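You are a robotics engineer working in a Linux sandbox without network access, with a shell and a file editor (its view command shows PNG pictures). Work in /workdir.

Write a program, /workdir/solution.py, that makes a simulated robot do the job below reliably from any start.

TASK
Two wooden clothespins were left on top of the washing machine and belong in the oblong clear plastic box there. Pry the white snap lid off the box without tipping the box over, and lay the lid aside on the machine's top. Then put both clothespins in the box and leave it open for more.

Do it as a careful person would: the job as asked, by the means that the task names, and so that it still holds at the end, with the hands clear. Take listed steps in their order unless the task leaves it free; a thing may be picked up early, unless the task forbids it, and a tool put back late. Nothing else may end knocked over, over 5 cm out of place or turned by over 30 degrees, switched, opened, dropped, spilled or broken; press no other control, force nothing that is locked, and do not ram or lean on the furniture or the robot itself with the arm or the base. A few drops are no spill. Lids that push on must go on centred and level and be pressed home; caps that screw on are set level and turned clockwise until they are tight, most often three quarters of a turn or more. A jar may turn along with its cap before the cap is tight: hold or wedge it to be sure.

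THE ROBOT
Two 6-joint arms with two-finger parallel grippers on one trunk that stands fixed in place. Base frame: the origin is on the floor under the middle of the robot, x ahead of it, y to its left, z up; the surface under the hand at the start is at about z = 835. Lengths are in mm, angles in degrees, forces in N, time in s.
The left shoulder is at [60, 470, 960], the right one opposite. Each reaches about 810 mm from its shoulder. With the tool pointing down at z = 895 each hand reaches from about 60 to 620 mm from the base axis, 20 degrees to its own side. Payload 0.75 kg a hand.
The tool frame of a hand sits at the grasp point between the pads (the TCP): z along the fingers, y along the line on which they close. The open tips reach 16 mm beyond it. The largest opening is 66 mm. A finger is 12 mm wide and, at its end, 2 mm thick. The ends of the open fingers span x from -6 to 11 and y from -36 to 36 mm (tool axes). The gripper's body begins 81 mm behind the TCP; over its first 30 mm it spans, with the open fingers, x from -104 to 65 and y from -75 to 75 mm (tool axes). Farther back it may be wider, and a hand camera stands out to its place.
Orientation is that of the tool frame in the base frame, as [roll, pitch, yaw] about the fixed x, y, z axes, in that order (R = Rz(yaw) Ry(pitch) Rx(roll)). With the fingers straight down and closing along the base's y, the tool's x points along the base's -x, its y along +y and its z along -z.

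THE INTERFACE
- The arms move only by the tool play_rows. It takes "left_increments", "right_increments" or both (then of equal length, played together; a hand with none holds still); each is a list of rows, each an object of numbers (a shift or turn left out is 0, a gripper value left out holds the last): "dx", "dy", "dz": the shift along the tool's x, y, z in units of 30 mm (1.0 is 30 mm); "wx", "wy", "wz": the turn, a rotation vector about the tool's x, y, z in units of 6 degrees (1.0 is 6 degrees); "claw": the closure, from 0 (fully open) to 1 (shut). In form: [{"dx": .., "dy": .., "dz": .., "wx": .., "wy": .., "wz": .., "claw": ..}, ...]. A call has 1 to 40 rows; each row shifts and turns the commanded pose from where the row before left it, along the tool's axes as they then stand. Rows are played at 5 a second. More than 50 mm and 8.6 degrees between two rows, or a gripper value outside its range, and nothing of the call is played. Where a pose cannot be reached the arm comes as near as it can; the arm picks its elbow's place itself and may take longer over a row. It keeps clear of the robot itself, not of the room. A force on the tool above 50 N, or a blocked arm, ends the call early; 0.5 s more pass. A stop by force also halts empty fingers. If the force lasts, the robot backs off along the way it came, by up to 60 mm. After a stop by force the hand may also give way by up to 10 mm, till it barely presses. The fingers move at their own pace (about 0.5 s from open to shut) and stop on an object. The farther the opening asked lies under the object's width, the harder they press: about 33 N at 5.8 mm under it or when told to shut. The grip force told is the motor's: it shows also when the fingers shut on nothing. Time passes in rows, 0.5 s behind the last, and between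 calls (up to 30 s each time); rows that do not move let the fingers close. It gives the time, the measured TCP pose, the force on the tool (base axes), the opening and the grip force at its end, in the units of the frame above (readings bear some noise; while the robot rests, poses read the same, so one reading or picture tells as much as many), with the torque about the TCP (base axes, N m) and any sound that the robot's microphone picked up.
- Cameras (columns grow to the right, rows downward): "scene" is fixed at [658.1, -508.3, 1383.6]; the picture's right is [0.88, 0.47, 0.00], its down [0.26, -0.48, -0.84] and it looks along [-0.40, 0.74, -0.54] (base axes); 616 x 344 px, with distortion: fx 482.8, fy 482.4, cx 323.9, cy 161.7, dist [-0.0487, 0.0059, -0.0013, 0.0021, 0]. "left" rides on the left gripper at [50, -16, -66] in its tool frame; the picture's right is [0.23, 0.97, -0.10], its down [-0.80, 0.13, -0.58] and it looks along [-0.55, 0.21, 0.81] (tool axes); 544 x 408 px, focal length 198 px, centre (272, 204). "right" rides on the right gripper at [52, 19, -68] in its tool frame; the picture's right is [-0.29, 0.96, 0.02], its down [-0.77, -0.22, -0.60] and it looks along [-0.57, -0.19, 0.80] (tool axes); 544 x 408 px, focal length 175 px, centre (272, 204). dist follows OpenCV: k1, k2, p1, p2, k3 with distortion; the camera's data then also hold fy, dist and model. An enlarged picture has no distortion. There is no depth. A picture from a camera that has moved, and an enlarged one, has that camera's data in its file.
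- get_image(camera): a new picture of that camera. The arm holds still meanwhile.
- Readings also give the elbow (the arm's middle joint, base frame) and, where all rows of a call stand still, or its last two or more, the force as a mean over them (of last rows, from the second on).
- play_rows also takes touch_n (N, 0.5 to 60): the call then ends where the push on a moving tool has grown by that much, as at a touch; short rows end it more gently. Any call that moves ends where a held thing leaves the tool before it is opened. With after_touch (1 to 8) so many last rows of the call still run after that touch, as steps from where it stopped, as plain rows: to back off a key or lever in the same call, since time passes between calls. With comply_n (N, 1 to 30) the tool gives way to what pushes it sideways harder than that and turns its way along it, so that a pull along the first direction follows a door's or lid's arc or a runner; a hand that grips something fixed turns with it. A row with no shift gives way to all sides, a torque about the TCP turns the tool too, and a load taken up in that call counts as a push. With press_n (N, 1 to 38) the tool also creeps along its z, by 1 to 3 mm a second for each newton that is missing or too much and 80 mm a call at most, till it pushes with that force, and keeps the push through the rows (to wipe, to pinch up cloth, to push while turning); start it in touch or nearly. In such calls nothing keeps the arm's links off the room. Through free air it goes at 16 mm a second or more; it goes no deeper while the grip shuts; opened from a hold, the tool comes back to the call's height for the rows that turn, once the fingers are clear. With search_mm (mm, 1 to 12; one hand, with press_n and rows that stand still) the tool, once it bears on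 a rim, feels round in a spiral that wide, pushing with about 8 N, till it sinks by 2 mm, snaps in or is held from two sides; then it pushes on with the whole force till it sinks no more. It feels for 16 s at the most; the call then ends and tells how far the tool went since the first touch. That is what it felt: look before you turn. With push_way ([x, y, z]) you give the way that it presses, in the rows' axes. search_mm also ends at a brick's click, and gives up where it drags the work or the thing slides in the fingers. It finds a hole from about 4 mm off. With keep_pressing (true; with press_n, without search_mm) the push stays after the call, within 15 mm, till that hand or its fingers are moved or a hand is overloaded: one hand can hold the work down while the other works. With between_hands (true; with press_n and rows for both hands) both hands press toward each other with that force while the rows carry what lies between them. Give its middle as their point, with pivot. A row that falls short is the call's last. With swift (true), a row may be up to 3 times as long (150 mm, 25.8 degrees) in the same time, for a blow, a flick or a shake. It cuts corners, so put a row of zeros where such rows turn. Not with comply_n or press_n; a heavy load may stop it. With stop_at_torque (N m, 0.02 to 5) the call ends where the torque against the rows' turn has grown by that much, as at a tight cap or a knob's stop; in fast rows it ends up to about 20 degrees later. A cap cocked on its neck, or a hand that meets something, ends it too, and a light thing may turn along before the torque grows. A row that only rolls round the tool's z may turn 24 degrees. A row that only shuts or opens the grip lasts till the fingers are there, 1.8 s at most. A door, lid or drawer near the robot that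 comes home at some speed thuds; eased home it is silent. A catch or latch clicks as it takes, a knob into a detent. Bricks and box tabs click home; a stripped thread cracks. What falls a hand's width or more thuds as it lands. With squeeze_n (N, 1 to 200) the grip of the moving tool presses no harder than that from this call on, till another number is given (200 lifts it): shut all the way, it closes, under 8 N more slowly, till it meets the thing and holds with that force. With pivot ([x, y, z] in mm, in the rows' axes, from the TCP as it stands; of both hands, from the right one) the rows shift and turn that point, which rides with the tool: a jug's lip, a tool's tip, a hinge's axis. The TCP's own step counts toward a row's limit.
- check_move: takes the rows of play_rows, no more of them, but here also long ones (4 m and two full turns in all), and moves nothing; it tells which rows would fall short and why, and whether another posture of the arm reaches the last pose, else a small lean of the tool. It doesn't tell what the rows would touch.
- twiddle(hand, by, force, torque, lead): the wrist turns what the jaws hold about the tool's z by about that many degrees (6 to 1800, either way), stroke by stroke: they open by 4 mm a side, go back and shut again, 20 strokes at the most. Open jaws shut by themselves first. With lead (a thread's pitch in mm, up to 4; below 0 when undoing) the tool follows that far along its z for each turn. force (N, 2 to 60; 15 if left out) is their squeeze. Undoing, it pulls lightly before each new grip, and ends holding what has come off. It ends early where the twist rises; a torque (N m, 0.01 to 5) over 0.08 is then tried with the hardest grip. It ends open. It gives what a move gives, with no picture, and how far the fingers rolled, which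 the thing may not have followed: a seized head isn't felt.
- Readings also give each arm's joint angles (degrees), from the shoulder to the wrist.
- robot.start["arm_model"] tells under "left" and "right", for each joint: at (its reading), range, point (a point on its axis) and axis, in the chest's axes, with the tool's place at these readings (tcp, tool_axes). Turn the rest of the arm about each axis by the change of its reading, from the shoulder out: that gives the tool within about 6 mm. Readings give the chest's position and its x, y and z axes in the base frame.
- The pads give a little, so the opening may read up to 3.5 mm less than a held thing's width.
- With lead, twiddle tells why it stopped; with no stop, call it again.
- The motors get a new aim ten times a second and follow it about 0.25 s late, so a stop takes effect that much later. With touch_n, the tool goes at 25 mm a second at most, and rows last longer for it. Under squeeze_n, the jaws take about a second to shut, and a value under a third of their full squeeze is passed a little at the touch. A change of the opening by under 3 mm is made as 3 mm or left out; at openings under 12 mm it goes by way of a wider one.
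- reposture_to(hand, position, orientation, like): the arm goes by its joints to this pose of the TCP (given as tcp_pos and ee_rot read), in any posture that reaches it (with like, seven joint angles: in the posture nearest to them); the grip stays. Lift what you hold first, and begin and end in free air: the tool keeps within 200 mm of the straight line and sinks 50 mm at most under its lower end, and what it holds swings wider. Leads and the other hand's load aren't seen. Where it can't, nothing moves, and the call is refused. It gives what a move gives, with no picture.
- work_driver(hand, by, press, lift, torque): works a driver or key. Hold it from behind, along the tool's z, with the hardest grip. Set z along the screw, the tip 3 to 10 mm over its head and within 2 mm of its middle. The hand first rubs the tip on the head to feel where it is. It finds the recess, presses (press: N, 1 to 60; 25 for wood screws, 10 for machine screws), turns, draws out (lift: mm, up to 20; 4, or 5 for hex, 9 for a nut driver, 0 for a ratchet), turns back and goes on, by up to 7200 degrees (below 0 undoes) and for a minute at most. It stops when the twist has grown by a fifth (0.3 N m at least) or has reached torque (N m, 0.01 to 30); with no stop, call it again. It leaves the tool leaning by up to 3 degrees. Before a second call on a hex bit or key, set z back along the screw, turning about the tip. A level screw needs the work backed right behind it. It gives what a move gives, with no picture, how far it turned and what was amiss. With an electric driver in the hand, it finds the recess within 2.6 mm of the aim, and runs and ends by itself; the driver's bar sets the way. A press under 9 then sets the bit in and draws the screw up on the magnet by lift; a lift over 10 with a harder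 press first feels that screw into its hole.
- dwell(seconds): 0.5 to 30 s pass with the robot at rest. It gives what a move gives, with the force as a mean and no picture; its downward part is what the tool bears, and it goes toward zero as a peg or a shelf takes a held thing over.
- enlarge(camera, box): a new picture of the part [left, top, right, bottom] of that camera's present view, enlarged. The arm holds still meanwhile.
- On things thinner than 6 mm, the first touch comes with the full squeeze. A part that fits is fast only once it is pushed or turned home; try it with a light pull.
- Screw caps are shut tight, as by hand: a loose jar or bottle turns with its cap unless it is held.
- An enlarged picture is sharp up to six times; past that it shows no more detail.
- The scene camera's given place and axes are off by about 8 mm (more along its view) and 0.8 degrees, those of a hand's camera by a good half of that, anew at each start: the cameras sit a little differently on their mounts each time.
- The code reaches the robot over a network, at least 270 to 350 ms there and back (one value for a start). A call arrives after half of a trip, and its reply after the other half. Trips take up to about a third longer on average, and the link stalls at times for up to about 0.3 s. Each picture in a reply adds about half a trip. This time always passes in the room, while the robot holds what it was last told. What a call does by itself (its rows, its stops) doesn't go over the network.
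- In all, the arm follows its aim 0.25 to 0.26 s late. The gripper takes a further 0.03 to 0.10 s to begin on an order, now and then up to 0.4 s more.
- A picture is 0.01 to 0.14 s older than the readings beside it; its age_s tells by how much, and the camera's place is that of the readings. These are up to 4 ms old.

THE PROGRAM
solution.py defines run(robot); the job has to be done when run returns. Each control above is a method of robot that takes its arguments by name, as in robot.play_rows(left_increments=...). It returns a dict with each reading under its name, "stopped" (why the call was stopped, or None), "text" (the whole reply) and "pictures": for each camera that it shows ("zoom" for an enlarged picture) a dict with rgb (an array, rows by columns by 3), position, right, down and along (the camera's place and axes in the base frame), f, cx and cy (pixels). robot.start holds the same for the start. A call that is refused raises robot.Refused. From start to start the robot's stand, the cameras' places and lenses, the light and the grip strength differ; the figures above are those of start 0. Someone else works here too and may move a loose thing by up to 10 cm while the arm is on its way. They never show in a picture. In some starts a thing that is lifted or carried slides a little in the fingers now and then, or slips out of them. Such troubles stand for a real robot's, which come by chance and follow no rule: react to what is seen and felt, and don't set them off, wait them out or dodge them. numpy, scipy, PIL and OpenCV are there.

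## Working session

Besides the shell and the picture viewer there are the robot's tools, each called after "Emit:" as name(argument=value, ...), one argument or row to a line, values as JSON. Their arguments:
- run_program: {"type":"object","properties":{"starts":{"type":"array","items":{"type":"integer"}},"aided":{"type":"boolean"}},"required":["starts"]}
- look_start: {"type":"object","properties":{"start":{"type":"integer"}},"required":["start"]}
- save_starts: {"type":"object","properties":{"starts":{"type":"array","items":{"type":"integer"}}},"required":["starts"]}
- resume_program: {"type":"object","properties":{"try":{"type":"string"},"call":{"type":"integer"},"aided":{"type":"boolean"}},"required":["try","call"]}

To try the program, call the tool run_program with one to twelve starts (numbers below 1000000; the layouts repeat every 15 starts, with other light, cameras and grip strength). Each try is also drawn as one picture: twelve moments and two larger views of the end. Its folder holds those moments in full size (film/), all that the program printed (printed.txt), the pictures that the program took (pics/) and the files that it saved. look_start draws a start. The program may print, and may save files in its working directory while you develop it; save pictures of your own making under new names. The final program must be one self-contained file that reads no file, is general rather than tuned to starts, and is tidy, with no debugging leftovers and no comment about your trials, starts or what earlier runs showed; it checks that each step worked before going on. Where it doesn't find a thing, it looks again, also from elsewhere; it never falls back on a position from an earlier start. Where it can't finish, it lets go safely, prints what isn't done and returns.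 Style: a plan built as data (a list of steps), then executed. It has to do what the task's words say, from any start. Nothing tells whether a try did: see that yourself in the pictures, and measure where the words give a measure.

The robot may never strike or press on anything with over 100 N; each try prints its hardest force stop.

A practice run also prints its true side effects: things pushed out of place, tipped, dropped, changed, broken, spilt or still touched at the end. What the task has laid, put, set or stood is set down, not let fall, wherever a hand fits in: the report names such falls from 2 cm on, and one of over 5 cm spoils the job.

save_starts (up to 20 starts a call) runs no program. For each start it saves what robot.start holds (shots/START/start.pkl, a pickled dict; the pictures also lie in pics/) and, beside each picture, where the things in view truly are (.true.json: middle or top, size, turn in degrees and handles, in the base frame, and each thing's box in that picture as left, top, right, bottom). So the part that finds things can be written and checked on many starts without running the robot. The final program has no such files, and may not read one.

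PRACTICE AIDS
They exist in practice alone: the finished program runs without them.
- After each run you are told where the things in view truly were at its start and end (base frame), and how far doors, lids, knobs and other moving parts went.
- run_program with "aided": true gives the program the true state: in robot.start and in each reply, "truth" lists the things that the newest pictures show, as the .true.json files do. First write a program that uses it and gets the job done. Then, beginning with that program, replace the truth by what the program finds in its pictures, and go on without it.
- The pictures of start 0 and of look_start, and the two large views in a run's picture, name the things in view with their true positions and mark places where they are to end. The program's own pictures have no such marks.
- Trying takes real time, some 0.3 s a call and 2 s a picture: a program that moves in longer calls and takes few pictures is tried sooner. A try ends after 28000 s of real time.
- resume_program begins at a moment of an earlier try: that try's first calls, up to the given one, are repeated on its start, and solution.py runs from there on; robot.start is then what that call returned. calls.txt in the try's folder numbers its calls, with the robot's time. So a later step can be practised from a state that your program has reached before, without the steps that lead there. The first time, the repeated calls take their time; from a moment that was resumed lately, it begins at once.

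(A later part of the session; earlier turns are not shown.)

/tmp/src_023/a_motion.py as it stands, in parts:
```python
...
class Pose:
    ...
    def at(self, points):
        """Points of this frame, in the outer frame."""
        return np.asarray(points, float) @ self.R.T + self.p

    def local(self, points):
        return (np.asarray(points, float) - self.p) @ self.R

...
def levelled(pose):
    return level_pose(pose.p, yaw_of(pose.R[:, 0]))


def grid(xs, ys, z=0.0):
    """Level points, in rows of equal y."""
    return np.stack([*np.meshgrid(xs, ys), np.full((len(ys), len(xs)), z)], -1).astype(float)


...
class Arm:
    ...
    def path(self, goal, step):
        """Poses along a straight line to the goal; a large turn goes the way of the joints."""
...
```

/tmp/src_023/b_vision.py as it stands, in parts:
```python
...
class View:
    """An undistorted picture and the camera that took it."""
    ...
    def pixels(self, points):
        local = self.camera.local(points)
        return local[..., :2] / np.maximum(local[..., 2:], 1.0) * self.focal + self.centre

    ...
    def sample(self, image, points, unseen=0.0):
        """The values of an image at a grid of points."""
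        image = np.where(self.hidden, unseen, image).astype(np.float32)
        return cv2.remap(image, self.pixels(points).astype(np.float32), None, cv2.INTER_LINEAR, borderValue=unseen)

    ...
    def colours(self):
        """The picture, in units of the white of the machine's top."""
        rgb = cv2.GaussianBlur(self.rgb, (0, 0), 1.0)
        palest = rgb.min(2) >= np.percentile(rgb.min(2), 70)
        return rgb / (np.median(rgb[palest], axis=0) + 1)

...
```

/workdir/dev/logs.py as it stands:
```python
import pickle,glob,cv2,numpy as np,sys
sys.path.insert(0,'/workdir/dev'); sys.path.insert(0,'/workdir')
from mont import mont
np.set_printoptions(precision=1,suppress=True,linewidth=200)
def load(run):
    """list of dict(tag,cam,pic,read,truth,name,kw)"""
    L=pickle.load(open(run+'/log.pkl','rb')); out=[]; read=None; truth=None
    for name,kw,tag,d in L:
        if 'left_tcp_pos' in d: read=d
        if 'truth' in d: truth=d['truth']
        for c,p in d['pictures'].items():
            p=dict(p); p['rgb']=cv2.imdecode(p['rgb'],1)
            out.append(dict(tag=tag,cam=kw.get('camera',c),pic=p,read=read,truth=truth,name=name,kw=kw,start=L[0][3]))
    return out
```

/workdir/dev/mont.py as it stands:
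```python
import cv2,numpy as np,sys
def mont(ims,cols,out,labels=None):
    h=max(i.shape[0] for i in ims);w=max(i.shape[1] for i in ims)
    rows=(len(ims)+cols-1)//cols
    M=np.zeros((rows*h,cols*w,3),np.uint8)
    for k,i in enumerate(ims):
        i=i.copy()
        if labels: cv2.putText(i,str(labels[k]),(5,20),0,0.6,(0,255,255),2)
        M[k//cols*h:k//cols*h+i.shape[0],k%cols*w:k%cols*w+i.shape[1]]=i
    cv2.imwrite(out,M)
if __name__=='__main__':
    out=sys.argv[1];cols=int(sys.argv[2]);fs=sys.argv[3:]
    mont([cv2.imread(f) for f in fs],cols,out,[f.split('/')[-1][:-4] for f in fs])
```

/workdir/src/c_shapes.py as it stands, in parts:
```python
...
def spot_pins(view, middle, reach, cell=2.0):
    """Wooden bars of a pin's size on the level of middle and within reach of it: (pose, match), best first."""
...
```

```bash
cd /workdir && cat src/a_motion.py src/c_shapes.py
```

```text
"""Pry the lid off the clear box, lay it aside and put both clothespins in the box.

Lengths are in mm, angles in degrees. The arms read their pose some millimetres and degrees off,
so every contact is aimed with the camera of the hand that makes it.
"""
import itertools
import re
from collections import Counter
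from contextlib import suppress
from dataclasses import astuple, dataclass, replace
from functools import cached_property
from typing import Callable

import cv2
import numpy as np
from scipy import ndimage
from scipy.spatial import ConvexHull
from scipy.spatial.transform import Rotation

UP = np.array([0.0, 0.0, 1.0])
FULL_GAP = 66.0
TIP = np.array([3.4, 0.0, 16.0])        # middle between the fingertips, in the tool frame


class Setback(Exception):
    """A step did not work out; the text says how."""


# ---------------------------------------------------------------- geometry

def unit(v):
    v = np.asarray(v, float)
    return v / np.maximum(np.linalg.norm(v, axis=-1, keepdims=True), 1e-9)


def turn(vector):
    """Rotation matrix of a rotation vector."""
    return Rotation.from_rotvec(np.asarray(vector, float), degrees=True).as_matrix()


def turn_vector(matrix):
    return Rotation.from_matrix(matrix).as_rotvec(degrees=True)


def heading(yaw):
    return np.array([np.cos(np.radians(yaw)), np.sin(np.radians(yaw)), 0.0])


def yaw_of(direction):
    return float(np.degrees(np.arctan2(direction[1], direction[0])))


@dataclass(frozen=True)
class Pose:
    p: np.ndarray
    R: np.ndarray

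    def at(self, points):
        """Points of this frame, in the outer frame."""
        return np.asarray(points, float) @ self.R.T + self.p

    def local(self, points):
        return (np.asarray(points, float) - self.p) @ self.R

    def __matmul__(self, other):
        return Pose(self.at(other.p), self.R @ other.R)

    def inverse(self):
        return Pose(-self.p @ self.R, self.R.T)

    def shifted(self, by):
        return Pose(self.p + by, self.R)

    def turned(self, vector, about):
        R = turn(vector)
        return Pose(about + R @ (self.p - about), R @ self.R)


def level_pose(point, yaw):
    return Pose(np.asarray(point, float), turn(UP * yaw))


def levelled(pose):
    return level_pose(pose.p, yaw_of(pose.R[:, 0]))


def grid(xs, ys, z=0.0):
    """Level points, in rows of equal y."""
    return np.stack([*np.meshgrid(xs, ys), np.full((len(ys), len(xs)), z)], -1).astype(float)


def tool_pose(point, yaw, dip, roll=0.0, tool_point=TIP):
    """The pose that has tool_point at point, with the fingers heading along yaw and dipping
    below the level. Without roll they close level and the hand's camera is underneath."""
    ahead = heading(yaw)
    z = ahead * np.cos(np.radians(dip)) - UP * np.sin(np.radians(dip))
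    y = np.cross(UP, ahead)
    R = np.column_stack([np.cross(y, z), y, z]) @ turn(UP * roll)
    return Pose(np.asarray(point, float) - R @ tool_point, R)


# ---------------------------------------------------------------- arms

class Chain:
    """Kinematics of one arm."""
    JOINTS = [0, 1, 3, 4, 5, 6]

    def __init__(self, start, side):
        model, chest = start["arm_model"][side], np.array(start["chest position"])
        self.rest = np.array(model["at"])[self.JOINTS]
        self.limits = np.array(model["range"])[self.JOINTS]
        self.points = np.array(model["point"])[self.JOINTS] + chest
        self.axes = unit(np.array(model["axis"])[self.JOINTS])
        self.tool = Pose(np.array(model["tcp"]) + chest,
                         Rotation.from_matrix(np.array(model["tool_axes"]).T).as_matrix())
        self.shoulder, elbow, wrist = self.points[[1, 2, 4]]
        self.wrist = self.tool.local(wrist)
        self.length = np.linalg.norm(elbow - self.shoulder) + np.linalg.norm(wrist - elbow)

    def forward(self, q):
        """The tool's pose and its Jacobian (mm and degrees per degree)."""
        link, points, axes = Pose(np.zeros(3), np.eye(3)), [], []
        turns = turn(self.axes * (q - self.rest)[:, None])
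        for point, axis, R in zip(self.points, self.axes, turns):
            points.append(link.at(point))
            axes.append(link.R @ axis)
            link = link @ Pose(point - R @ point, R)
        tool = link @ self.tool
        shifts = np.radians(np.cross(axes, tool.p - np.array(points)))
        return tool, np.vstack([shifts.T, np.array(axes).T])

    def solve(self, pose, q):
        """The joint angles near q that reach the pose."""
        q = np.array(q, float)
        for _ in range(60):
            tool, jacobian = self.forward(q)
            miss = np.r_[pose.p - tool.p, turn_vector(pose.R @ tool.R.T)]
            if np.abs(miss).max() < 1e-3:
                break
            step = np.linalg.solve(jacobian.T @ jacobian + 1e-4 * np.eye(6), jacobian.T @ miss)
            q += step * min(1.0, 15.0 / np.abs(step).max())
            q[2] = max(q[2], self.limits[2, 0])
        return q

    def posture(self, pose):
        """The joint angles of the pose with the wrist bent the usual way."""
        q = self.solve(pose, self.rest)
        if q[4] < 0:
            q[3:] = q[3] + 180, -q[4], q[5] + 180
        return (q + 180) % 360 - 180

    def slack(self, pose):
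        """How much farther the arm could stretch at this pose."""
        return self.length - np.linalg.norm(pose.at(self.wrist) - self.shoulder)

    def reaches(self, pose, slack=8.0):
        if self.slack(pose) < slack:
            return False
        q = self.posture(pose)
        return bool(q[4] > 10 and np.all(q > self.limits[:, 0] + 3) and np.all(q < self.limits[:, 1] - 3))

    def within_reach(self, pose, slack=5.0):
        """The pose, drawn level toward the shoulder as far as the arm's length needs."""
        out = pose.at(self.wrist) - self.shoulder
        most = np.sqrt(max((self.length - slack) ** 2 - out[2] ** 2, 1.0))
        out[2] = 0.0
        return pose.shifted(-unit(out) * max(np.linalg.norm(out) - most, 0.0))


class Arm:
    """One soft arm. Its commands lead the wanted pose by what friction and a wanted push need."""
    SAG = np.array([0.03, -0.6, 0.0, 0.0, -0.17, 0.0])
    FRICTION = np.array([0.15, 1.2, 0.5, 0.22, 0.3, 0.12])
    STIFFNESS = np.array([3.0, 2.6, 4.0, 4.0, 4.0, 2.0])       # N m per degree

    def __init__(self, rig, side):
        self.rig, self.side = rig, side
        self.sign = 1.0 if side == "left" else -1.0
        self.chain = Chain(rig.start, side)
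        self.command = self.goal = self.pose
        self.sense = np.zeros(6)                # which way each joint moved last
        self.lead = np.array([self.SAG - self.FRICTION, self.SAG + self.FRICTION])
        self.push = np.zeros(3)
        self.gripping = False

    @property
    def pose(self):
        read = self.rig.readings
        R = Rotation.from_euler("xyz", read[self.side + "_ee_rot"], degrees=True).as_matrix()
        return Pose(np.array(read[self.side + "_tcp_pos"], float), R)

    @property
    def joints(self):
        read = np.array(self.rig.readings[self.side + "_joint angles"])[Chain.JOINTS]
        return self.chain.solve(self.pose, read)

    @property
    def gap(self):
        return self.rig.readings[self.side + "_finger_gap"]

    def path(self, goal, step):
        """Poses along a straight line to the goal; a large turn goes the way of the joints."""
        origin = self.goal
        swing = turn_vector(origin.R.T @ goal.R)
        angle = np.linalg.norm(swing)
        if angle > 25:
            first, last = self.chain.solve(origin, self.joints), self.chain.posture(goal)
            angle = max(angle, np.abs(last - first)[3:].sum() / 1.3)
        count = int(max(np.linalg.norm(goal.p - origin.p) / step, angle / min(5.0, step / 2)) + 1)
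        poses = []
        for part in np.arange(1, count + 1) / count:
            if angle > 25:
                R = self.chain.forward(first + (last - first) * part)[0].R
            else:
                R = origin.R @ turn(swing * part)
            poses.append(self.chain.within_reach(Pose(origin.p + (goal.p - origin.p) * part, R)))
        return poses

    def rows(self, poses):
        q, rows = self.chain.solve(self.goal, self.joints), []
        for pose in poses:
            q, before = self.chain.solve(pose, q), q
            self.sense = np.clip(self.sense + (q - before) / 0.08, -1, 1)
            lead = (self.lead[0] * (1 - self.sense) + self.lead[1] * (1 + self.sense)) / 2
            torque = np.degrees(self.chain.forward(q)[1][:3]).T @ self.push / 1000
            command = self.chain.forward(q + lead + torque / self.STIFFNESS)[0]
            change = self.command.inverse() @ command
            swing = turn_vector(change.R)
            parts = int(max(np.linalg.norm(swing) / 8.4, np.linalg.norm(change.p) / 48) + 1)
            for k in range(parts):
                values = np.r_[change.p @ turn(swing * k / parts) / 30, swing / 6] / parts
                rows.append(dict(zip(("dx", "dy", "dz", "wx", "wy", "wz"), map(float, values))))
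            self.command, self.goal = command, pose
        return rows

    def learn_friction(self, before):
        """After a move through free air, correct the lead of the joints that moved."""
        now = self.joints
        miss = np.clip(self.chain.solve(self.goal, now) - now, -0.6, 0.6)
        for j in np.flatnonzero((np.abs(now - before) > 0.6) & (np.abs(self.sense) == 1)):
            self.lead[int(self.sense[j] > 0), j] += 0.5 * miss[j]


class Rig:
    """The robot, its newest readings and what it has heard."""

    def __init__(self, robot):
        self.robot = robot
        self.start = self.readings = robot.start
        self.heard = []
        self.left, self.right = Arm(self, "left"), Arm(self, "right")
        self.arms = (self.left, self.right)

    def play(self, rows):
        """Play rows of one or both arms; the shorter list is filled up with rest."""
        count = max(map(len, rows.values()))
        rows = {arm.side + "_increments": some + [{"dx": 0.0}] * (count - len(some))
                for arm, some in rows.items()}
        for first in range(0, count, 40):
            try:
                self.readings = reply = self.robot.play_rows(
                    **{key: some[first:first + 40] for key, some in rows.items()}, squeeze_n=200)
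                self.heard.append(str(reply.get("heard") or ""))
                trouble = reply["stopped"] or next((key for key in reply if "out of reach" in key), None)
            except self.robot.Refused as refusal:
                trouble = f"refused: {refusal}"
            if trouble:
                for arm in self.arms:
                    arm.command = arm.goal = arm.pose
                    arm.push = np.zeros(3)
                raise Setback(f"a move ended early ({trouble})")

    def move(self, goals, step=25.0, free=True):
        """Take each arm through its pose or list of poses. free: nothing is touched on the way."""
        before, rows = {arm: arm.joints for arm in goals}, {}
        for arm, poses in goals.items():
            rows[arm] = []
            for pose in [poses] if isinstance(poses, Pose) else poses:
                rows[arm] += arm.rows(arm.path(arm.chain.within_reach(pose), step))
        self.play(rows)
        if free:
            for arm in goals:
                arm.learn_friction(before[arm])

    def grip(self, arm, gap):
        """Set the fingers to a gap; 0 grips. Gives the gap that they reach."""
        self.play({arm: [{"claw": float(np.clip(1 - gap / FULL_GAP, 0, 1))}]})
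        arm.gripping = gap == 0
        return arm.gap


# ---------------------------------------------------------------- the things

def ring(length, width, radius, height):
    """A level rectangle with round corners."""
    angles = np.radians(np.add.outer([0, 90, 180, 270], np.linspace(0, 90, 6)))
    corners = np.array([[1, 1], [-1, 1], [-1, -1], [1, -1]]) * (length / 2 - radius, width / 2 - radius)
    flat = corners[:, None] + radius * np.stack([np.cos(angles), np.sin(angles)], -1)
    return np.c_[flat.reshape(-1, 2), np.full(24, height)]


def moved(shape, by):
    return [replace(part, points=part.points + by) for part in shape]


def scaled(shape, scale):
    return [replace(part, points=part.points * scale) for part in shape]


# The box's frame: x along it, toward the robot's left, and z up from the middle of its foot.
TAB_FACE, TAB_FOOT, TAB_TOP, TAB_WIDTH = 81.3, 40.0, 60.4, 47.2
FLOOR, RIM = 4.0, 58.0
TABS = [Part(np.array([[end * TAB_FACE, side * TAB_WIDTH / 2, z] for side in (1, -1) for z in (TAB_FOOT, TAB_TOP)]),
             weight=2.0, dark=True, facing=np.array([end, 0.0, 0.0])) for end in (1, -1)]
LID = TABS + [Part(np.vstack([ring(162.5, 93, 28.3, 49), ring(162.5, 93, 28.3, 63.2), ring(148.5, 79, 21.3, 65)]))]
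FLANGE = np.vstack([ring(155, 86, 24.6, 52.6), ring(155, 86, 24.6, RIM)])
BODY = np.vstack([ring(134.5, 63.5, 18, 0), ring(141, 70, 21.3, 4.6), ring(146.3, 78, 21.6, 53)])
SHUT_BOX = LID + [Part(BODY, weight=0.7)]
OPEN_BOX = [Part(FLANGE, opaque=False), Part(BODY, weight=0.7)]
BOX_FOOT = [Part(FLANGE, weight=0.1, dark=True), Part(BODY, dark=True)]

# A pin's frame: x along it and z up, from its middle.
PIN_LENGTH, PIN_RADIUS = 100.0, 6.5

FINGER = np.array([[-1.4, -0.2, 16], [8.2, -0.2, 16], [8.2, 1.3, 16], [-31.8, 8, -70], [21.5, 30.5, -50]])


def fingers(gap):
    """The fingers as their own camera sees them, in the tool frame."""
    return [Part((FINGER + (0, gap / 2, 0)) * (1, side, 1), dark=True) for side in (1, -1)]


def spot_pins(view, middle, reach, cell=2.0):
    """Wooden bars of a pin's size on the level of middle and within reach of it: (pose, match), best first."""
    steps = np.arange(-reach - 70, reach + 70, cell)
    places = middle + grid(steps, steps)
    wood, clutter = view.sample(view.wood, places), view.sample(1 - view.pale, places, unseen=0.4)
    near = np.stack(np.meshgrid(*[np.arange(-70, 70.1, cell)] * 2), -1)
    yaws, matches = np.arange(0, 180, 5), []
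    for yaw in yaws:
        along, across = np.abs(near @ heading(yaw)[:2]), near @ heading(yaw + 90)[:2]
        bar = (along < PIN_LENGTH / 2) * np.clip(PIN_RADIUS + 1 - np.abs(across), 0, 3)
        flank = (along < 68) & (across > 0) & (across < 26) & ((along > 60) | (across > 14))
        beside = [cv2.filter2D(clutter, -1, side / flank.sum()) for side in (flank, flank[::-1, ::-1])]
        matches.append(cv2.filter2D(wood, -1, bar / bar.sum()) - 1.5 * np.maximum(*beside))
    best = np.max(matches, axis=0) * (np.abs(places - middle).max(-1) <= reach)
    found = []
    while best.max() > 0.3:
        place = np.unravel_index(best.argmax(), best.shape)
        pose = level_pose(places[place], yaws[np.argmax([match[place] for match in matches])])
        found.append((pose, float(best[place])))
        best[(np.abs(pose.local(places)) < (85, 22, 1)).all(-1)] = 0
    return found


def overlap(view, pin, end):
    """How much too far out a slanting view shows the end of a pin that seems to lie at that x."""
    eye = pin.local(view.camera.p)
    return 0.7 * PIN_RADIUS * abs(eye[0] - end) / eye[2]


def trace_pin(view, pin):
    """The pose, set onto the middle line and the rear end of the wood under it, and that wood's length."""
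    xs, ys = np.arange(-95, 96), np.arange(-14, 15)
    for _ in range(3):
        wood = view.sample(view.wood, pin.at(grid(xs, ys)))
        widths = wood.sum(0)
        pieces, _ = ndimage.label(ndimage.binary_closing(widths > 4, iterations=2))
        piece = pieces == 1 + np.bincount(pieces[np.abs(xs) < 40], minlength=2)[1:].argmax()
        if piece.sum() < 20:
            break
        middles = (ys @ wood / np.maximum(widths, 1))[piece]
        usual = np.abs(widths[piece] - np.median(widths[piece])) < 4
        slope, aside = np.polyfit(xs[piece], middles, 1, w=usual + 0.1)
        rear, front = xs[piece][[0, -1]]
        ahead = rear + overlap(view, pin, rear) + PIN_LENGTH / 2
        if view.read(view.hidden, view.pixels(pin.at([rear - 3, aside + slope * rear, 0]))):
            ahead = min(ahead, front - PIN_LENGTH / 2)
        pin = pin @ level_pose([ahead, aside + slope * ahead, 0], np.degrees(np.arctan(slope)))
    return pin, int(piece.sum())
```

```bash
cd /workdir && cat src/b_vision.py; cat dev/spy.py dev/full.py dev/o.sh dev/p.sh
```

```text
# ---------------------------------------------------------------- pictures

class View:
    """An undistorted picture and the camera that took it."""
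    DIRECTIONS = 16

    def __init__(self, picture):
        self.rgb = np.asarray(picture["rgb"], np.float32)
        self.size = np.array(self.rgb.shape[1::-1])
        self.camera = Pose(np.array(picture["position"], float),
                           np.column_stack([picture[axis] for axis in ("right", "down", "along")]))
        self.focal = picture["f"]
        self.centre = np.array([picture["cx"], picture["cy"]]) - 0.5
        self.hidden = np.ones(self.rgb.shape[:2], np.uint8)
        self.hidden[3:-3, 3:-3] = 0

    def pixels(self, points):
        local = self.camera.local(points)
        return local[..., :2] / np.maximum(local[..., 2:], 1.0) * self.focal + self.centre

    def rays(self, pixels):
        flat = (np.asarray(pixels, float) - self.centre) / self.focal
        return unit(np.concatenate([flat, np.ones_like(flat[..., :1])], -1)) @ self.camera.R.T

    def read(self, image, pixels):
        place = np.clip(np.round(pixels), 0, self.size - 1).astype(int)
        return image[place[..., 1], place[..., 0]]

    def sample(self, image, points, unseen=0.0):
        """The values of an image at a grid of points."""
        image = np.where(self.hidden, unseen, image).astype(np.float32)
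        return cv2.remap(image, self.pixels(points).astype(np.float32), None, cv2.INTER_LINEAR, borderValue=unseen)

    def hide(self, points):
        """Note that a convex thing with these corners blocks the view."""
        hull = cv2.convexHull(np.round(self.pixels(points)).astype(np.int32))
        cv2.polylines(cv2.fillConvexPoly(self.hidden, hull, 1), [hull], True, 1, 7)

    def hide_wood(self):
        self.hidden |= cv2.dilate((self.wood > 0.5).astype(np.uint8), np.ones((9, 9), np.uint8))

    def scale_at(self, point):
        """Pixels per mm."""
        return self.focal / max(self.camera.local(point)[2], 1.0)

    @cached_property
    def colours(self):
        """The picture, in units of the white of the machine's top."""
        rgb = cv2.GaussianBlur(self.rgb, (0, 0), 1.0)
        palest = rgb.min(2) >= np.percentile(rgb.min(2), 70)
        return rgb / (np.median(rgb[palest], axis=0) + 1)

    @cached_property
    def wood(self):
        """0 to 1: whether a pixel has the colour of wood."""
        red, green, blue = self.colours.transpose(2, 0, 1)
        warmth, redness = (red - blue) / (red + blue + 0.1), (red - green) / (red + green + 0.1)
        brown = np.minimum((warmth - 0.12) / 0.14, (redness - 0.04) / 0.05)
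        return np.clip(brown, 0, 1) * (green - blue > 0.2 * (red - blue))

    @cached_property
    def pale(self):
        """0 to 1: whether a pixel has the colour of the machine's top, lit or shaded."""
        least, most = self.colours.min(2), self.colours.max(2)
        return ((least > 0.12) & (least > 0.45 * most)) * (1 - self.wood)

    @cached_property
    def slopes(self):
        """The slope of the brightness along columns and rows, in units of the picture's grain."""
        light = np.log(cv2.GaussianBlur(self.rgb.mean(2), (0, 0), 1.0) + 25)
        slopes = np.stack(np.gradient(light)[::-1], -1)
        grain = np.median(np.linalg.norm(slopes, axis=-1)[light > np.median(light)])
        return slopes / (2 * grain + 0.002)

    @cached_property
    def edge_maps(self):
        """For each direction, 0 to 1: whether the picture gets brighter that way within 2 pixels."""
        steep = np.linalg.norm(self.slopes, axis=-1)
        clear = steep ** 2 / (steep ** 2 + 1.5)
        maps = []
        for yaw in np.arange(self.DIRECTIONS) * 360 / self.DIRECTIONS:
            facing = np.maximum(self.slopes @ heading(yaw)[:2].astype(np.float32), 0) / (steep + 1e-6)
            maps.append(cv2.dilate(clear * facing ** 16, np.ones((5, 5), np.uint8))[::2, ::2])
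        maps = np.array(maps)
        return np.maximum(maps - cv2.blur(maps.mean(0), (5, 5)), 0)


# ---------------------------------------------------------------- fitting shapes to edges

@dataclass(frozen=True)
class Part:
    """A convex part of a shape, given by points on it. A shape lists its parts front to back."""
    points: np.ndarray
    weight: float = 1.0
    dark: bool = False                  # darker than what surrounds it
    opaque: bool = True
    facing: np.ndarray = None           # a face that is seen only from this side


@dataclass(frozen=True)
class Doubt:
    """How far a pose may be from a guess."""
    level: float
    height: float
    yaw: float
    tilt: float

    @property
    def sizes(self):
        return np.array([self.level, self.level, self.height, self.tilt, self.tilt, self.yaw])


@dataclass(frozen=True)
class Outline:
    points: np.ndarray                  # in the base frame
    pixels: np.ndarray
    normals: np.ndarray                 # outward, in the picture
    weights: np.ndarray
    dark: np.ndarray
    seen: float                         # the share of it that the picture shows


def outline(view, shape, pose, spacing=5.0):
    """Points along the edges that a shape at that pose shows in the view."""
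    eye, covers, columns = pose.local(view.camera.p), [], []
    for part in shape:
        if part.facing is not None and unit(eye - part.points.mean(0)) @ part.facing < 0.15:
            continue
        points = pose.at(part.points)
        hull = cv2.convexHull(view.pixels(points).astype(np.float32), returnPoints=False)[:, 0]
        points = points[np.r_[hull, hull[0]]]
        corners = view.pixels(points)
        sides = np.diff(corners, axis=0)
        outward = unit(sides[:, ::-1] * (1, -1))
        way = np.r_[0, np.cumsum(np.minimum(np.linalg.norm(sides, axis=1), 600))]
        marks = np.arange(spacing / 2, way[-1], spacing)
        samples = np.column_stack([np.interp(marks, way, axis) for axis in points.T])
        pixels = view.pixels(samples)
        keep = np.ones(len(marks), bool)
        for normals, offsets in covers:
            keep &= (pixels @ normals.T - offsets).max(1) > 2
        if part.opaque:
            covers.append((outward, (outward * corners[:-1]).sum(1)))
        columns.append((samples[keep], pixels[keep], outward[np.searchsorted(way, marks) - 1][keep],
                        np.full(keep.sum(), part.weight), np.full(keep.sum(), part.dark)))
    columns = [np.concatenate(column) for column in zip(*columns)]
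    seen = view.read(view.hidden, columns[1]) == 0
    return Outline(*(column[seen] for column in columns), seen.sum() / max(len(seen), 1))


def edges_near(view, line, reach):
    """For each point of an outline: how far out the nearest edge lies, and how clear it is."""
    steps = np.arange(-reach - 0.5, reach + 0.6, 0.5)
    along = line.normals[:, ::-1] * (1, -1)
    places = line.pixels[:, None] + line.normals[:, None] * steps[:, None]
    slopes = sum(cv2.remap(view.slopes, (places + along[:, None] * aside).astype(np.float32), None,
                           cv2.INTER_LINEAR) for aside in (-2, 0, 2)) / 3
    rise = np.einsum("nkc,nc->nk", slopes, line.normals)
    rise = np.where(line.dark[:, None], np.maximum(rise, 0), np.abs(rise))
    square = (rise / (np.linalg.norm(slopes, axis=-1) + 1e-6))[:, 1:-1] ** 8
    before, peak, after = rise[:, :-2], rise[:, 1:-1], rise[:, 2:]
    clear = peak ** 2 / (peak ** 2 + 1) * square * (peak >= before) * (peak > after)
    offsets = steps[1:-1] + 0.25 * (after - before) / np.maximum(2 * peak - before - after, 1e-6)
    best = np.arange(len(clear)), np.argmax(clear * (1 - 0.5 * (steps[1:-1] / reach) ** 2), axis=1)
    return np.clip(offsets[best], -reach, reach), clear[best]


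def nudged(pose, change):
    return Pose(pose.p + change[:3], turn(change[3:]) @ pose.R)


def refine(view, shape, pose, guess, doubt, reaches=(8, 6, 5, 4, 3, 3, 2, 2)):
    """Draw the outline onto the edges near it. Gives the pose and the share of it that has edges."""
    for reach in reaches:
        line = outline(view, shape, pose)
        if len(line.points) < 10:
            return pose, 0.0
        offsets, clear = edges_near(view, line, reach)
        local = view.camera.local(line.points)
        slant = np.einsum("nc,nc->n", line.normals, local[:, :2] / local[:, 2:])
        shifts = np.c_[line.normals, -slant] * view.focal / local[:, 2:] @ view.camera.R.T
        jacobian = np.c_[shifts, np.radians(np.cross(line.points - pose.p, shifts))]
        strayed = np.r_[pose.p - guess.p, turn_vector(pose.R @ guess.R.T)]
        hold, change = 6 / doubt.sizes ** 2, np.zeros(6)
        for _ in range(3):
            trust = line.weights * clear / (1 + ((offsets - jacobian @ change) / (0.4 * reach)) ** 2) ** 2
            change = np.linalg.solve(jacobian.T * trust @ jacobian + np.diag(hold),
                                     jacobian.T * trust @ offsets - hold * strayed)
        pose = nudged(pose, change)
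    match = clear * np.exp(-((offsets - jacobian @ change) / 1.5) ** 2)
    return pose, float(np.average(match, weights=line.weights))


def slide(view, shape, pose, distance):
    """Slide the outline over the picture by up to that many mm. Gives the best match and its shift."""
    line = outline(view, shape, pose, spacing=8.0)
    if len(line.points) < 10:
        return 0.0, np.zeros(2)
    maps, count = view.edge_maps, View.DIRECTIONS
    reach = int(min(distance * view.scale_at(pose.p) / 2, 60)) + 1
    ways = np.round(np.arctan2(line.normals[:, 1], line.normals[:, 0]) / (2 * np.pi) * count).astype(int)
    total = np.zeros((2 * reach + 1, 2 * reach + 1), np.float32)
    for (x, y), way, weight, dark in zip(np.round(line.pixels / 2).astype(int) - reach, ways,
                                         line.weights, line.dark):
        window = maps[:, max(y, 0):y + len(total), max(x, 0):x + len(total)]
        match = window[way] if dark else np.maximum(window[way], window[way - count // 2])
        total[max(-y, 0):, max(-x, 0):][:match.shape[0], :match.shape[1]] += weight * match
    _, best, _, place = cv2.minMaxLoc(cv2.blur(total, (3, 3)))
    return best / line.weights.sum() * np.sqrt(line.seen), (np.array(place) - reach) * 2.0


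def slid(view, shape, pose, doubt):
    """The pose, moved to where its outline matches best when slid over the picture, and the match."""
    match, shift = slide(view, shape, pose, min(doubt.level, 60))
    ray = view.rays(view.pixels(pose.p) + shift)
    ease = ray / doubt.sizes[:3] ** 2
    return Pose(view.camera.p + ray * ((pose.p - view.camera.p) @ ease) / (ray @ ease), pose.R), match


def locate(view, shape, guess, doubt, tries=100):
    """The pose near the guess at which the shape fits the picture best, and how well (0 to 1).
    Poses are drawn at random, then ever closer around the best of them."""
    def drawn(pose, count, spread):
        changes = np.vstack([np.zeros(6), chance.uniform(-1, 1, (count, 6)) * spread.sizes])
        return [slid(view, shape, nudged(pose, change), spread) for change in changes]

    def best(fits, count=1):
        return [pose for pose, _ in sorted(fits, key=lambda fit: -fit[1])[:count]]

    def refined(poses):
        fits = [refine(view, shape, pose, guess, doubt) for pose in poses]
        return best((pose, match * np.sqrt(outline(view, shape, pose).seen)) for pose, match in fits)[0]

    chance = np.random.default_rng(0)
    rough = drawn(guess, tries, doubt)
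    for keep, part in ((30, 0.3), (15, 0.2), (10, 0.1)):
        closer = Doubt(*np.multiply(astuple(doubt), part))
        rough = [max(drawn(pose, 8, closer), key=lambda fit: fit[1]) for pose in best(rough, keep)]
    found = refined(best(rough, 10))
    for _ in range(3):
        found = refined([found, *best(drawn(found, 10, Doubt(*np.minimum(astuple(doubt), (6, 6, 3, 3)))), 7)])
    return refine(view, shape, found, guess, doubt, reaches=(3, 2, 2))


import pickle, time
np.set_printoptions(precision=1,suppress=True,linewidth=200)
class Spy:
    def __init__(s,robot):
        global SPY; SPY=s
        s.r=robot; s.start=robot.start; s.Refused=robot.Refused; s.log=[]; s.truth=None; s.tag=''; s.note('start',{},robot.start); s.n=0
    def note(s,name,kw,rep):
        if 'truth' in rep: s.truth=rep['truth']
        d={k:v for k,v in rep.items() if k not in('pictures','text')}
        d['pictures']={c:{k:(v if k!='rgb' else cv2.imencode('.png',v)[1]) for k,v in p.items()} for c,p in rep.get('pictures',{}).items()}
        s.log.append((name,{k:v for k,v in kw.items() if 'incr' not in k},s.tag,d))
    def save(s): pickle.dump(s.log,open('log.pkl','wb'))
    def __getattr__(s,name):
        def f(**kw):
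            rep=getattr(s.r,name)(**kw); s.note(name,kw,rep); return rep
        return f
    def thing(s,name,k=0): return [t for t in s.truth if t['name']==name and 'centre' in t][k]
    def state(s,*names):
        return ' '.join(f"{t['name'][-3:]}{[int(v) for v in t['centre']]}y{t['yaw']:.0f}t{t['tilt']:.0f}".replace(' ','') for t in s.truth or [] if t['name'][-3:] in(names or('box','lid')) and 'centre' in t and 'yaw' in t)
_trace=trace_pin
def trace_pin(view,pin0):
    pin,n=_trace(view,pin0); im=np.ascontiguousarray(view.rgb[:,:,::-1].astype(np.uint8))
    for p in view.pixels(pin.at(PIN_POINTS*(1,1,0))): cv2.circle(im,tuple(np.round(p).astype(int).tolist()),2,(255,0,0),-1)
    cv2.putText(im,f'{SPY.n} {SPY.tag} {n}',(5,im.shape[0]-8),0,0.6,(0,255,0),2); cv2.imwrite(f'fit{SPY.n:02d}.jpg',im); SPY.n+=1
    SPY.log[-1][1].setdefault('fits',[]).append(dict(camera=astuple(view.camera),guess=astuple(pin0),doubt=(1,1,1,1),pose=astuple(pin),match=n,hidden=cv2.imencode('.png',view.hidden)[1],tries=0,shape=[]))
    return pin,n
_locate=locate
def locate(view,shape,guess,doubt,tries=100):
    pose,m=_locate(view,shape,guess,doubt,tries)
    im=np.ascontiguousarray(view.rgb[:,:,::-1].astype(np.uint8))
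    for p in outline(view,shape,pose).pixels: cv2.circle(im,tuple(np.round(p*16).astype(int).tolist()),12,(0,0,255),-1,cv2.LINE_AA,4)
    cv2.putText(im,f'{SPY.n} {SPY.tag} {m:.2f}',(5,im.shape[0]-8),0,0.6,(0,255,0),2); cv2.imwrite(f'fit{SPY.n:02d}.jpg',im); SPY.n+=1
    SPY.log[-1][1].setdefault('fits',[]).append(dict(camera=astuple(view.camera),guess=astuple(guess),doubt=astuple(doubt),pose=astuple(pose),match=m,hidden=cv2.imencode('.png',view.hidden)[1],tries=tries,shape=[astuple(p) for p in shape]))
    return pose,m
_run=run
def run(robot):
    global PLAN
    r=Spy(robot); out=open('out.txt','w'); notes=[]
    def say(*a): print(*a,file=out,flush=True)
    def tap(name):
        f=getattr(Job,name)
        def g(*a,**k):
            v=f(*a,**k); notes.append(f'{name[:5]}={round(float(v),2 if abs(v)<3 else 0)}'); return v
        setattr(Job,name,g)
    for name in('touch_down','slope_of_lid','box_stands','wood_seen','overhang'): tap(name)
    def wrap(step):
        def act(job):
            r.tag=step.action.__name__; n=len(r.log); err=''; notes.clear(); r.job=job
            try: step.action(job)
            except Setback as e: err='!! '+str(e)[:200]; raise
            finally:
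                fits=[round(f['match'],2) for l in r.log[n:] for f in l[1].get('fits',[])]
                extra={'hold_box':lambda:np.round([*job.sizes,job.scale],3).tolist(),'choose_spot':lambda:job.spot,
                  'choose_grip':lambda:f'{job.grip.arm.side} {job.grip.dip} {job.grip.offset} {job.grip.pick(job.pin,job.obstacles).cost:.0f} {job.grip.place(job.box,job.scale).cost:.0f}'}.get(r.tag,lambda:'')
                try: extra=extra()
                except Exception: extra=''
                say(f"#{n}-{len(r.log)-1} t{job.rig.readings['time']:.0f} {r.tag} f{r.n-len(fits)}{fits} {extra} {' '.join(notes)} gap {job.left.gap:.1f} {job.right.gap:.1f}",[l[3]['heard'] for l in r.log[n:] if l[3].get('heard')] or '',r.state('box','pin' if 'pin' in r.tag else 'lid') if err or r.tag in('hold_box','pry','lift_lid','lay_lid_aside','pick_pin','stow_pin') else '',err)
        return replace(step,action=act)
    PLAN=[wrap(s) for s in PLAN]
    try: _run(r)
    finally: r.save()
for d in /workdir/runs/$1*; do echo "== $(basename $d)"; grep -v "find_pin.*\[\]  gap [0-9. ]*$\|prepare.*gap [0-9. ]*$" $d/out.txt | sed 's/ f[0-9]*\[\] */ /; s/  */ /g; s/gap 6[56].. 6[56]..//' | cut -c1-${2:-210}; done
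sh /workdir/dev/o.sh $1 200 | grep "==\|straddle\|pick_pin\|stow\|check_pin\|choose_grip" | sed 's/^#[0-9-]* t[0-9]* //; s/gap [0-9. ]*//; s/box\[[^!]*//; s/_pin//; s/_in_box//; s/choose_grip/|/; s/!!.*/!!/; s/straddle//; s/touch//g' | tr '\n' ' ' | sed 's/== /\n== /g; s/  */ /g'; echo
```

```bash
cd /workdir && cat dev/fits.py dev/v0.py | head -80; sh dev/o.sh 025_start104 230 | tail -22
```

```text
from v0 import *
import glob
def fits(pattern,tags=None):
    """yield dict(run,n,tag,view,fit,x)"""
    for run in sorted(r for p in pattern.split() for r in glob.glob('/workdir/runs/'+p)):
        if not os.path.exists(run+'/log.pkl'): continue
        n=0
        for x in load(run):
            for f in x['kw'].get('fits',[]):
                n+=1
                if tags and x['tag'] not in tags: continue
                v=View(x['pic']); v.camera=Pose(*f['camera']); v.hidden=cv2.imdecode(f['hidden'],0)
                yield dict(run=run.split('/')[-1],n=n-1,tag=x['tag'],view=v,pose=Pose(*f['pose']),guess=Pose(*f['guess']),doubt=Doubt(*f['doubt']),match=f['match'],tries=f['tries'],shape=[Part(*p) for p in f['shape']],x=x,cam=x['cam'])
import sys; sys.path.insert(0,'/workdir/dev')
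from logs import *
import time,json
for _f in('a_motion','b_vision','c_shapes'): exec(open(f'/workdir/src/{_f}.py').read())
def ring(length,width,radius,height):
    angles=np.radians(np.add.outer([0,90,180,270],np.linspace(0,90,6)))
    corners=np.array([[1,1],[-1,1],[-1,-1],[1,-1]])*(length/2-radius,width/2-radius)
    xy=corners[:,None]+radius*np.stack([np.cos(angles),np.sin(angles)],-1)
    return np.c_[xy.reshape(-1,2),np.full(24,height)]
def draw(view,shape,pose,im=None,col=(0,0,255),s=1):
    if im is None: im=cv2.resize(view.rgb[:,:,::-1].astype(np.uint8),None,fx=s,fy=s,interpolation=cv2.INTER_CUBIC)
    l=outline(view,shape,pose)
    for p in l.pixels: cv2.circle(im,tuple(np.round(((p+.5)*s-.5)*16).astype(int)),12,col,-1,cv2.LINE_AA,4)
    return im
def thing(T,name,k=0): return [t for t in T if t['name']==name and 'centre' in t][k]
def true_box(T):
    lid=thing(T,'lid'); b=thing(T,'food box'); s=(lid['size'][0]+b['size'][0]+lid['size'][1]+b['size'][1])/(162+155+93+86)
    c=(np.array(lid['centre'])+b['centre'])/2; c[2]=np.mean([b['foot_top_z'][0],b['centre'][2]-29*s,b['foot_top_z'][1]-58*s])
    return level_pose(c,b['yaw']),s
def readpose(read,side): return Pose(np.array(read[side+'_tcp_pos'],float),Rotation.from_euler('xyz',read[side+'_ee_rot'],degrees=True).as_matrix())
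import os
def shots():
    for k in sorted(map(int,os.listdir("/workdir/shots"))):
        st=pickle.load(open(f'/workdir/shots/{k}/start.pkl','rb')); T=[]
        for c in('scene','left','right'):
            t=json.load(open(f'/workdir/shots/{k}/pics/000_{c}.true.json')); t=t if isinstance(t,list) else t['things']
            T+=[x for x in t if not any(y['name']==x['name'] and y.get('centre')==x.get('centre') for y in T)]
        yield k,st,T
def fakezoom(p,box):
    h,w=p['rgb'].shape[:2]; l,t,r,b=box; z=w/(r-l); K=np.array([[p['f'],0,p['cx']-.5],[0,p.get('fy',p['f']),p['cy']-.5],[0,0,1]])
    q={k:v for k,v in p.items() if k not in('dist','fy')}; q['f']=p['f']*z; q['cx']=(p['cx']-l)*z; q['cy']=(p['cy']-t)*z
    m=cv2.initUndistortRectifyMap(K,np.array(p.get('dist',np.zeros(5))),None,np.array([[q['f'],0,q['cx']-.5],[0,q['f'],q['cy']-.5],[0,0,1]]),(w,h),cv2.CV_32FC1)
    q['rgb']=cv2.remap(p['rgb'],*m,cv2.INTER_CUBIC); return q
#42-44 t104 pick_pin overh=19.0 gap 12.5 66.0 
#45-52 t127 stow_pin f16[0.65, 0.67] gap 17.3 66.0 
#53-54 t128 check_pin_in_box wood_=0.93  
#55-57 t133 find_open_box f18[0.86, 0.6]  
#58-58 t133 find_pin  
#59-58 t133 choose_grip left 57 30 0 11  
#59-81 t172 straddle_pin f20[89, 88, 102] touch=-13.0 touch=-2.1 gap 29.1 66.0 
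#82-84 t177 pick_pin overh=21.0 gap 12.4 66.0 
#85-92 t201 stow_pin f23[0.66, 0.67] gap 17.3 66.0 
#93-96 t208 check_pin_in_box wood_=1.1  !! the box shows no more wood than before
#97-98 t208 find_open_box f25[0.85, 0.62]  
#99-99 t208 find_pin  
#100-99 t208 choose_grip left 88 30 inf inf  !! neither hand reaches it
#100-101 t208 find_open_box f27[0.85, 0.63]  
#102-102 t208 find_pin  
#103-102 t208 choose_grip left 88 30 inf inf  !! neither hand reaches it
#103-104 t208 find_open_box f29[0.86, 0.62]  
#105-105 t208 find_pin  
#106-105 t208 choose_grip left 88 30 inf inf  !! neither hand reaches it
#106-107 t208 find_open_box f31[0.84, 0.62]  
#108-108 t208 find_pin  
#109-108 t208 choose_grip left 88 30 inf inf  !! neither hand reaches it
```

```bash
cd /workdir/dev && cat logs.py | head -30; cat > t_false.py <<'EOF'
from fits import *
ims=[]
for run in ('025_start104','025_start107','025_start102','025_start106'):
    L=load('/workdir/runs/'+run)
    xs=[i for i,x in enumerate(L) if x['tag']=='find_pin' and x.get('pic') is not None]
    i=xs[-1]; x=L[i]
    box=[Pose(*y['kw']['fits'][-1]['pose']) for y in L[:i] if y['tag']=='find_open_box' and y['kw'].get('fits')][-1]
    v=View(x['pic']); mid=levelled(box).at([60,-60,6.5])
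    im=np.ascontiguousarray(v.rgb[:,:,::-1].astype(np.uint8))
    for p,m in spot_pins(v,mid,290):
        a,b=v.pixels(p.at([[-50,0,0],[50,0,0]])).astype(int)
        cv2.circle(im,tuple(a.tolist()),3,(0,0,255),1); cv2.circle(im,tuple(b.tolist()),3,(0,0,255),1); cv2.putText(im,f'{m:.2f}',tuple(b.tolist()),0,0.5,(0,160,0),1)
    ims.append(im)
cv2.imwrite('/tmp/a.png',np.vstack([np.hstack(ims[:2]),np.hstack(ims[2:])]))
EOF
python t_false.py
```

```text
import pickle,glob,cv2,numpy as np,sys
sys.path.insert(0,'/workdir/dev'); sys.path.insert(0,'/workdir')
from mont import mont
np.set_printoptions(precision=1,suppress=True,linewidth=200)
def load(run):
    """list of dict(tag,cam,pic,read,truth,name,kw)"""
    L=pickle.load(open(run+'/log.pkl','rb')); out=[]; read=None; truth=None
    for name,kw,tag,d in L:
        if 'left_tcp_pos' in d: read=d
        if 'truth' in d: truth=d['truth']
        for c,p in d['pictures'].items():
            p=dict(p); p['rgb']=cv2.imdecode(p['rgb'],1)
            out.append(dict(tag=tag,cam=kw.get('camera',c),pic=p,read=read,truth=truth,name=name,kw=kw,start=L[0][3]))
    return out
```

View /tmp/a.png

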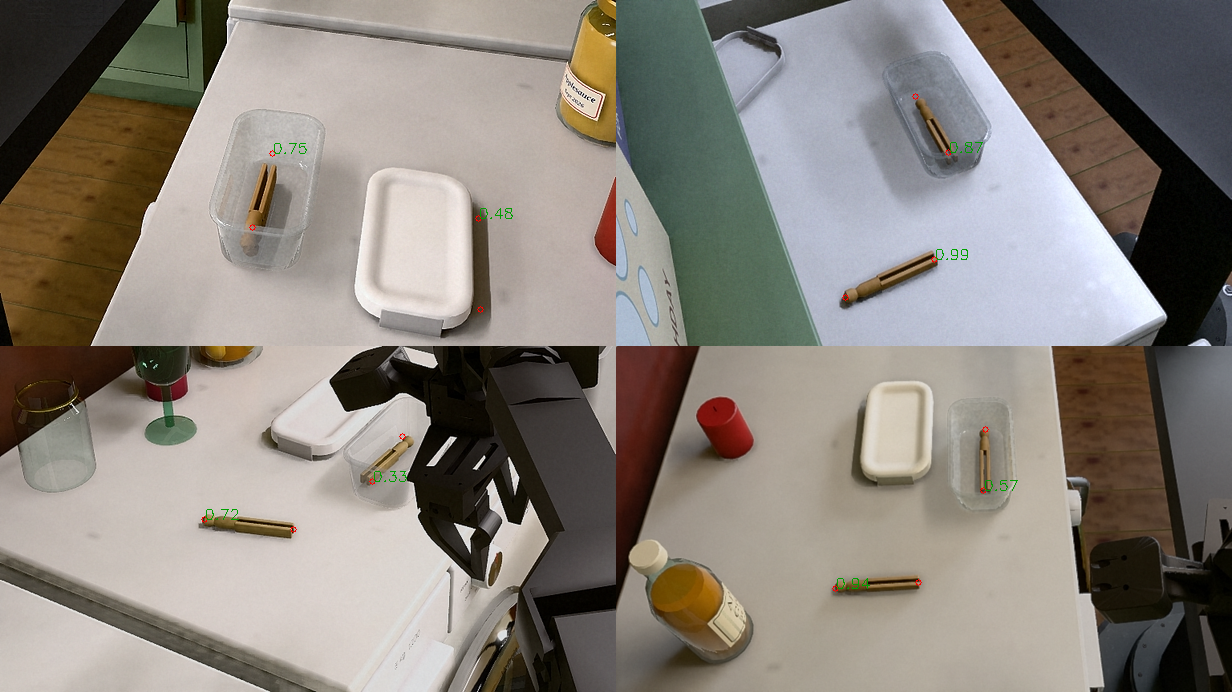

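```bash
cd /workdir/dev && cat > t_false2.py <<'EOF'
from fits import *
rows=[]
for run in sorted(glob.glob('/workdir/runs/02[2-5]_start*')):
    if not os.path.exists(run+'/log.pkl'): continue
    L=load(run)
    xs=[i for i,x in enumerate(L) if x['tag'] in('find_pin',) and x['cam']=='scene']
    for i in sorted(set(xs[:1]+xs[-1:])):
        x=L[i]
        box=[Pose(*y['kw']['fits'][-1]['pose']) for y in L[:i] if y['tag']=='find_open_box' and y['kw'].get('fits')][-1]
        v=View(x['pic']); mid=levelled(box).at([60,-60,6.5]); s=''
        r,g,b=v.colours.transpose(2,0,1); warm=(r-b)/(r+b+0.1)
        for p,m in spot_pins(v,mid,290):
            loc=levelled(box).local(p.p)
            if abs(loc[0])<75 and abs(loc[1])<45: continue
            G=p.at(grid(np.arange(-45,46,1),np.arange(-5,6)))
            w=v.sample(warm,G); rr=v.sample(r,G)
            s+=f' | ({loc[0]:.0f},{loc[1]:.0f}) m{m:.2f} w{np.percentile(w,50):.2f}/{np.percentile(w,85):.2f} r{np.percentile(rr,85):.2f}'
        print(run.split('/')[-1],s)
EOF
python t_false2.py
```

```text
022_start16  | (225,-19) m1.00 w0.54/0.67 r0.87 | (235,73) m0.95 w0.37/0.51 r1.02 | (-26,-62) m0.60 w0.27/0.32 r0.38 | (164,-245) m0.37 w0.83/0.87 r0.80 | (248,-221) m0.36 w0.52/0.80 r0.55
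022_start16  | (225,-21) m1.00 w0.53/0.67 r0.86 | (18,117) m0.74 w0.32/0.45 r0.95 | (-40,-63) m0.61 w0.27/0.31 r0.39 | (160,-247) m0.38 w0.83/0.87 r0.79 | (250,-221) m0.33 w0.51/0.78 r0.56
022_start17  | (231,-29) m0.88 w0.29/0.33 r0.85 | (262,62) m0.72 w0.24/0.34 r0.95
022_start17  | (231,-27) m0.88 w0.27/0.33 r0.85 | (260,57) m0.72 w0.22/0.33 r1.04
022_start19  | (255,-5) m0.97 w0.35/0.43 r0.66 | (229,76) m0.69 w0.30/0.44 r0.80
022_start19  | (255,-5) m0.97 w0.35/0.43 r0.66 | (56,120) m0.71 w0.24/0.32 r0.73
022_start20  | (224,-5) m0.99 w0.38/0.45 r0.78 | (211,97) m0.99 w0.35/0.49 r0.91 | (289,-205) m0.38 w0.36/0.60 r1.19
022_start20  | (224,-7) m0.99 w0.38/0.44 r0.79 | (61,142) m0.72 w0.27/0.41 r0.98 | (289,-205) m0.40 w0.36/0.60 r1.19
022_start21  | (207,-11) m0.99 w0.39/0.47 r0.86 | (210,82) m0.98 w0.43/0.57 r0.88 | (16,-54) m0.58 w0.38/0.44 r0.31
022_start21  | (207,-13) m1.00 w0.39/0.47 r0.85 | (26,140) m0.75 w0.31/0.42 r0.83 | (32,-55) m0.58 w0.37/0.42 r0.30
022_start22  | (298,-28) m0.92 w0.39/0.51 r0.67 | (302,74) m0.86 w0.33/0.47 r0.75 | (98,-198) m0.32 w0.38/0.43 r0.79
022_start22  | (298,-28) m0.93 w0.40/0.51 r0.66 | (110,106) m0.68 w0.26/0.33 r0.73 | (94,-196) m0.33 w0.38/0.46 r0.81
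022_start23  | (209,-4) m0.99 w0.38/0.46 r0.81 | (220,91) m0.97 w0.39/0.51 r0.79
022_start23  | (209,-4) m0.99 w0.38/0.46 r0.80 | (51,132) m0.84 w0.32/0.40 r0.87
022_start24  | (198,-6) m0.99 w0.41/0.51 r0.76 | (207,93) m0.99 w0.37/0.53 r0.84
022_start24  | (198,-6) m0.99 w0.40/0.50 r0.76 | (1,136) m0.85 w0.27/0.38 r0.78
023_start12  | (177,-137) m0.93 w0.32/0.41 r0.72 | (173,-43) m0.90 w0.28/0.38 r0.79
023_start12  | (175,-134) m0.94 w0.32/0.41 r0.71 | (-54,-179) m0.33 w0.29/0.33 r0.41
023_start17  | (159,-122) m0.88 w0.27/0.32 r0.84 | (181,-40) m0.65 w0.23/0.31 r0.96
023_start17  | (155,-127) m0.88 w0.27/0.32 r0.84
023_start20  | (180,-143) m0.99 w0.38/0.44 r0.78 | (170,-47) m0.96 w0.34/0.47 r0.92 | (238,-335) m0.38 w0.39/0.61 r1.19
023_start20  | (181,-149) m0.99 w0.38/0.44 r0.80 | (233,-340) m0.36 w0.35/0.60 r1.19
023_start21  | (166,-137) m0.99 w0.40/0.47 r0.84 | (171,-47) m0.95 w0.42/0.57 r0.90 | (-10,-181) m0.54 w0.36/0.43 r0.32
023_start21  | (167,-137) m0.99 w0.40/0.47 r0.84 | (1,-179) m0.53 w0.36/0.42 r0.31
023_start25  | (167,-140) m0.97 w0.30/0.34 r0.83 | (171,-43) m0.91 w0.28/0.37 r0.92
023_start25  | (164,-145) m0.96 w0.30/0.34 r0.82
024_start0  | (165,-56) m0.98 w0.52/0.66 r0.82 | (154,-150) m0.97 w0.57/0.68 r0.82
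024_start0  | (155,-148) m0.97 w0.57/0.68 r0.82
024_start16  | (177,-136) m1.00 w0.55/0.67 r0.89 | (189,-46) m0.95 w0.37/0.52 r1.04 | (119,-355) m0.37 w0.83/0.87 r0.84 | (203,-330) m0.34 w0.51/0.79 r0.56
024_start16  | (118,-341) m0.38 w0.83/0.87 r0.80 | (199,-315) m0.33 w0.51/0.78 r0.56
024_start19  | (178,-127) m0.94 w0.36/0.44 r0.65 | (149,-49) m0.67 w0.30/0.46 r0.82
024_start19 
024_start5  | (181,-144) m0.97 w0.37/0.46 r0.82
024_start5  | (160,-137) m0.36 w0.00/0.41 r0.97
025_start101  | (177,-117) m0.97 w0.40/0.51 r0.70 | (154,-38) m0.67 w0.25/0.36 r0.91
025_start101  | (246,-65) m0.98 w0.39/0.47 r0.76
025_start102  | (191,-125) m0.76 w0.39/0.43 r0.64 | (186,-31) m0.59 w0.25/0.36 r0.83
025_start102  | (172,-98) m0.72 w0.33/0.39 r0.67
025_start103  | (158,-142) m0.91 w0.29/0.34 r0.83 | (169,-46) m0.87 w0.31/0.41 r0.86
025_start103  | (164,-143) m0.92 w0.28/0.36 r0.84 | (172,-53) m0.89 w0.32/0.44 r0.83
025_start104  | (170,-126) m0.97 w0.40/0.44 r0.77 | (156,-47) m0.87 w0.35/0.49 r0.83 | (-26,-189) m0.49 w0.22/0.25 r0.38 | (204,-328) m0.31 w0.46/0.51 r0.81
025_start104  | (-32,-190) m0.48 w0.22/0.25 r0.37
025_start105  | (170,-143) m0.97 w0.43/0.49 r0.68 | (175,-47) m0.94 w0.40/0.53 r0.72 | (144,-345) m0.37 w0.05/0.31 r0.88
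025_start105  | (174,-145) m0.98 w0.43/0.51 r0.67 | (148,-348) m0.38 w0.06/0.31 r0.88 | (-207,242) m0.33 w0.25/0.28 r0.10
025_start106  | (164,-130) m0.95 w0.38/0.45 r0.74 | (173,-42) m0.90 w0.29/0.38 r0.84
025_start106  | (166,-131) m0.94 w0.38/0.46 r0.73
025_start107  | (159,-125) m0.99 w0.36/0.47 r0.76 | (174,-39) m0.99 w0.39/0.53 r0.81 | (-141,-182) m0.86 w0.39/0.41 r0.27
025_start107  | (165,-121) m0.99 w0.38/0.49 r0.75
025_start108  | (164,-136) m0.96 w0.67/0.72 r0.78 | (172,-41) m0.95 w0.36/0.52 r0.99
025_start108  | (170,-40) m0.95 w0.38/0.54 r0.99
```

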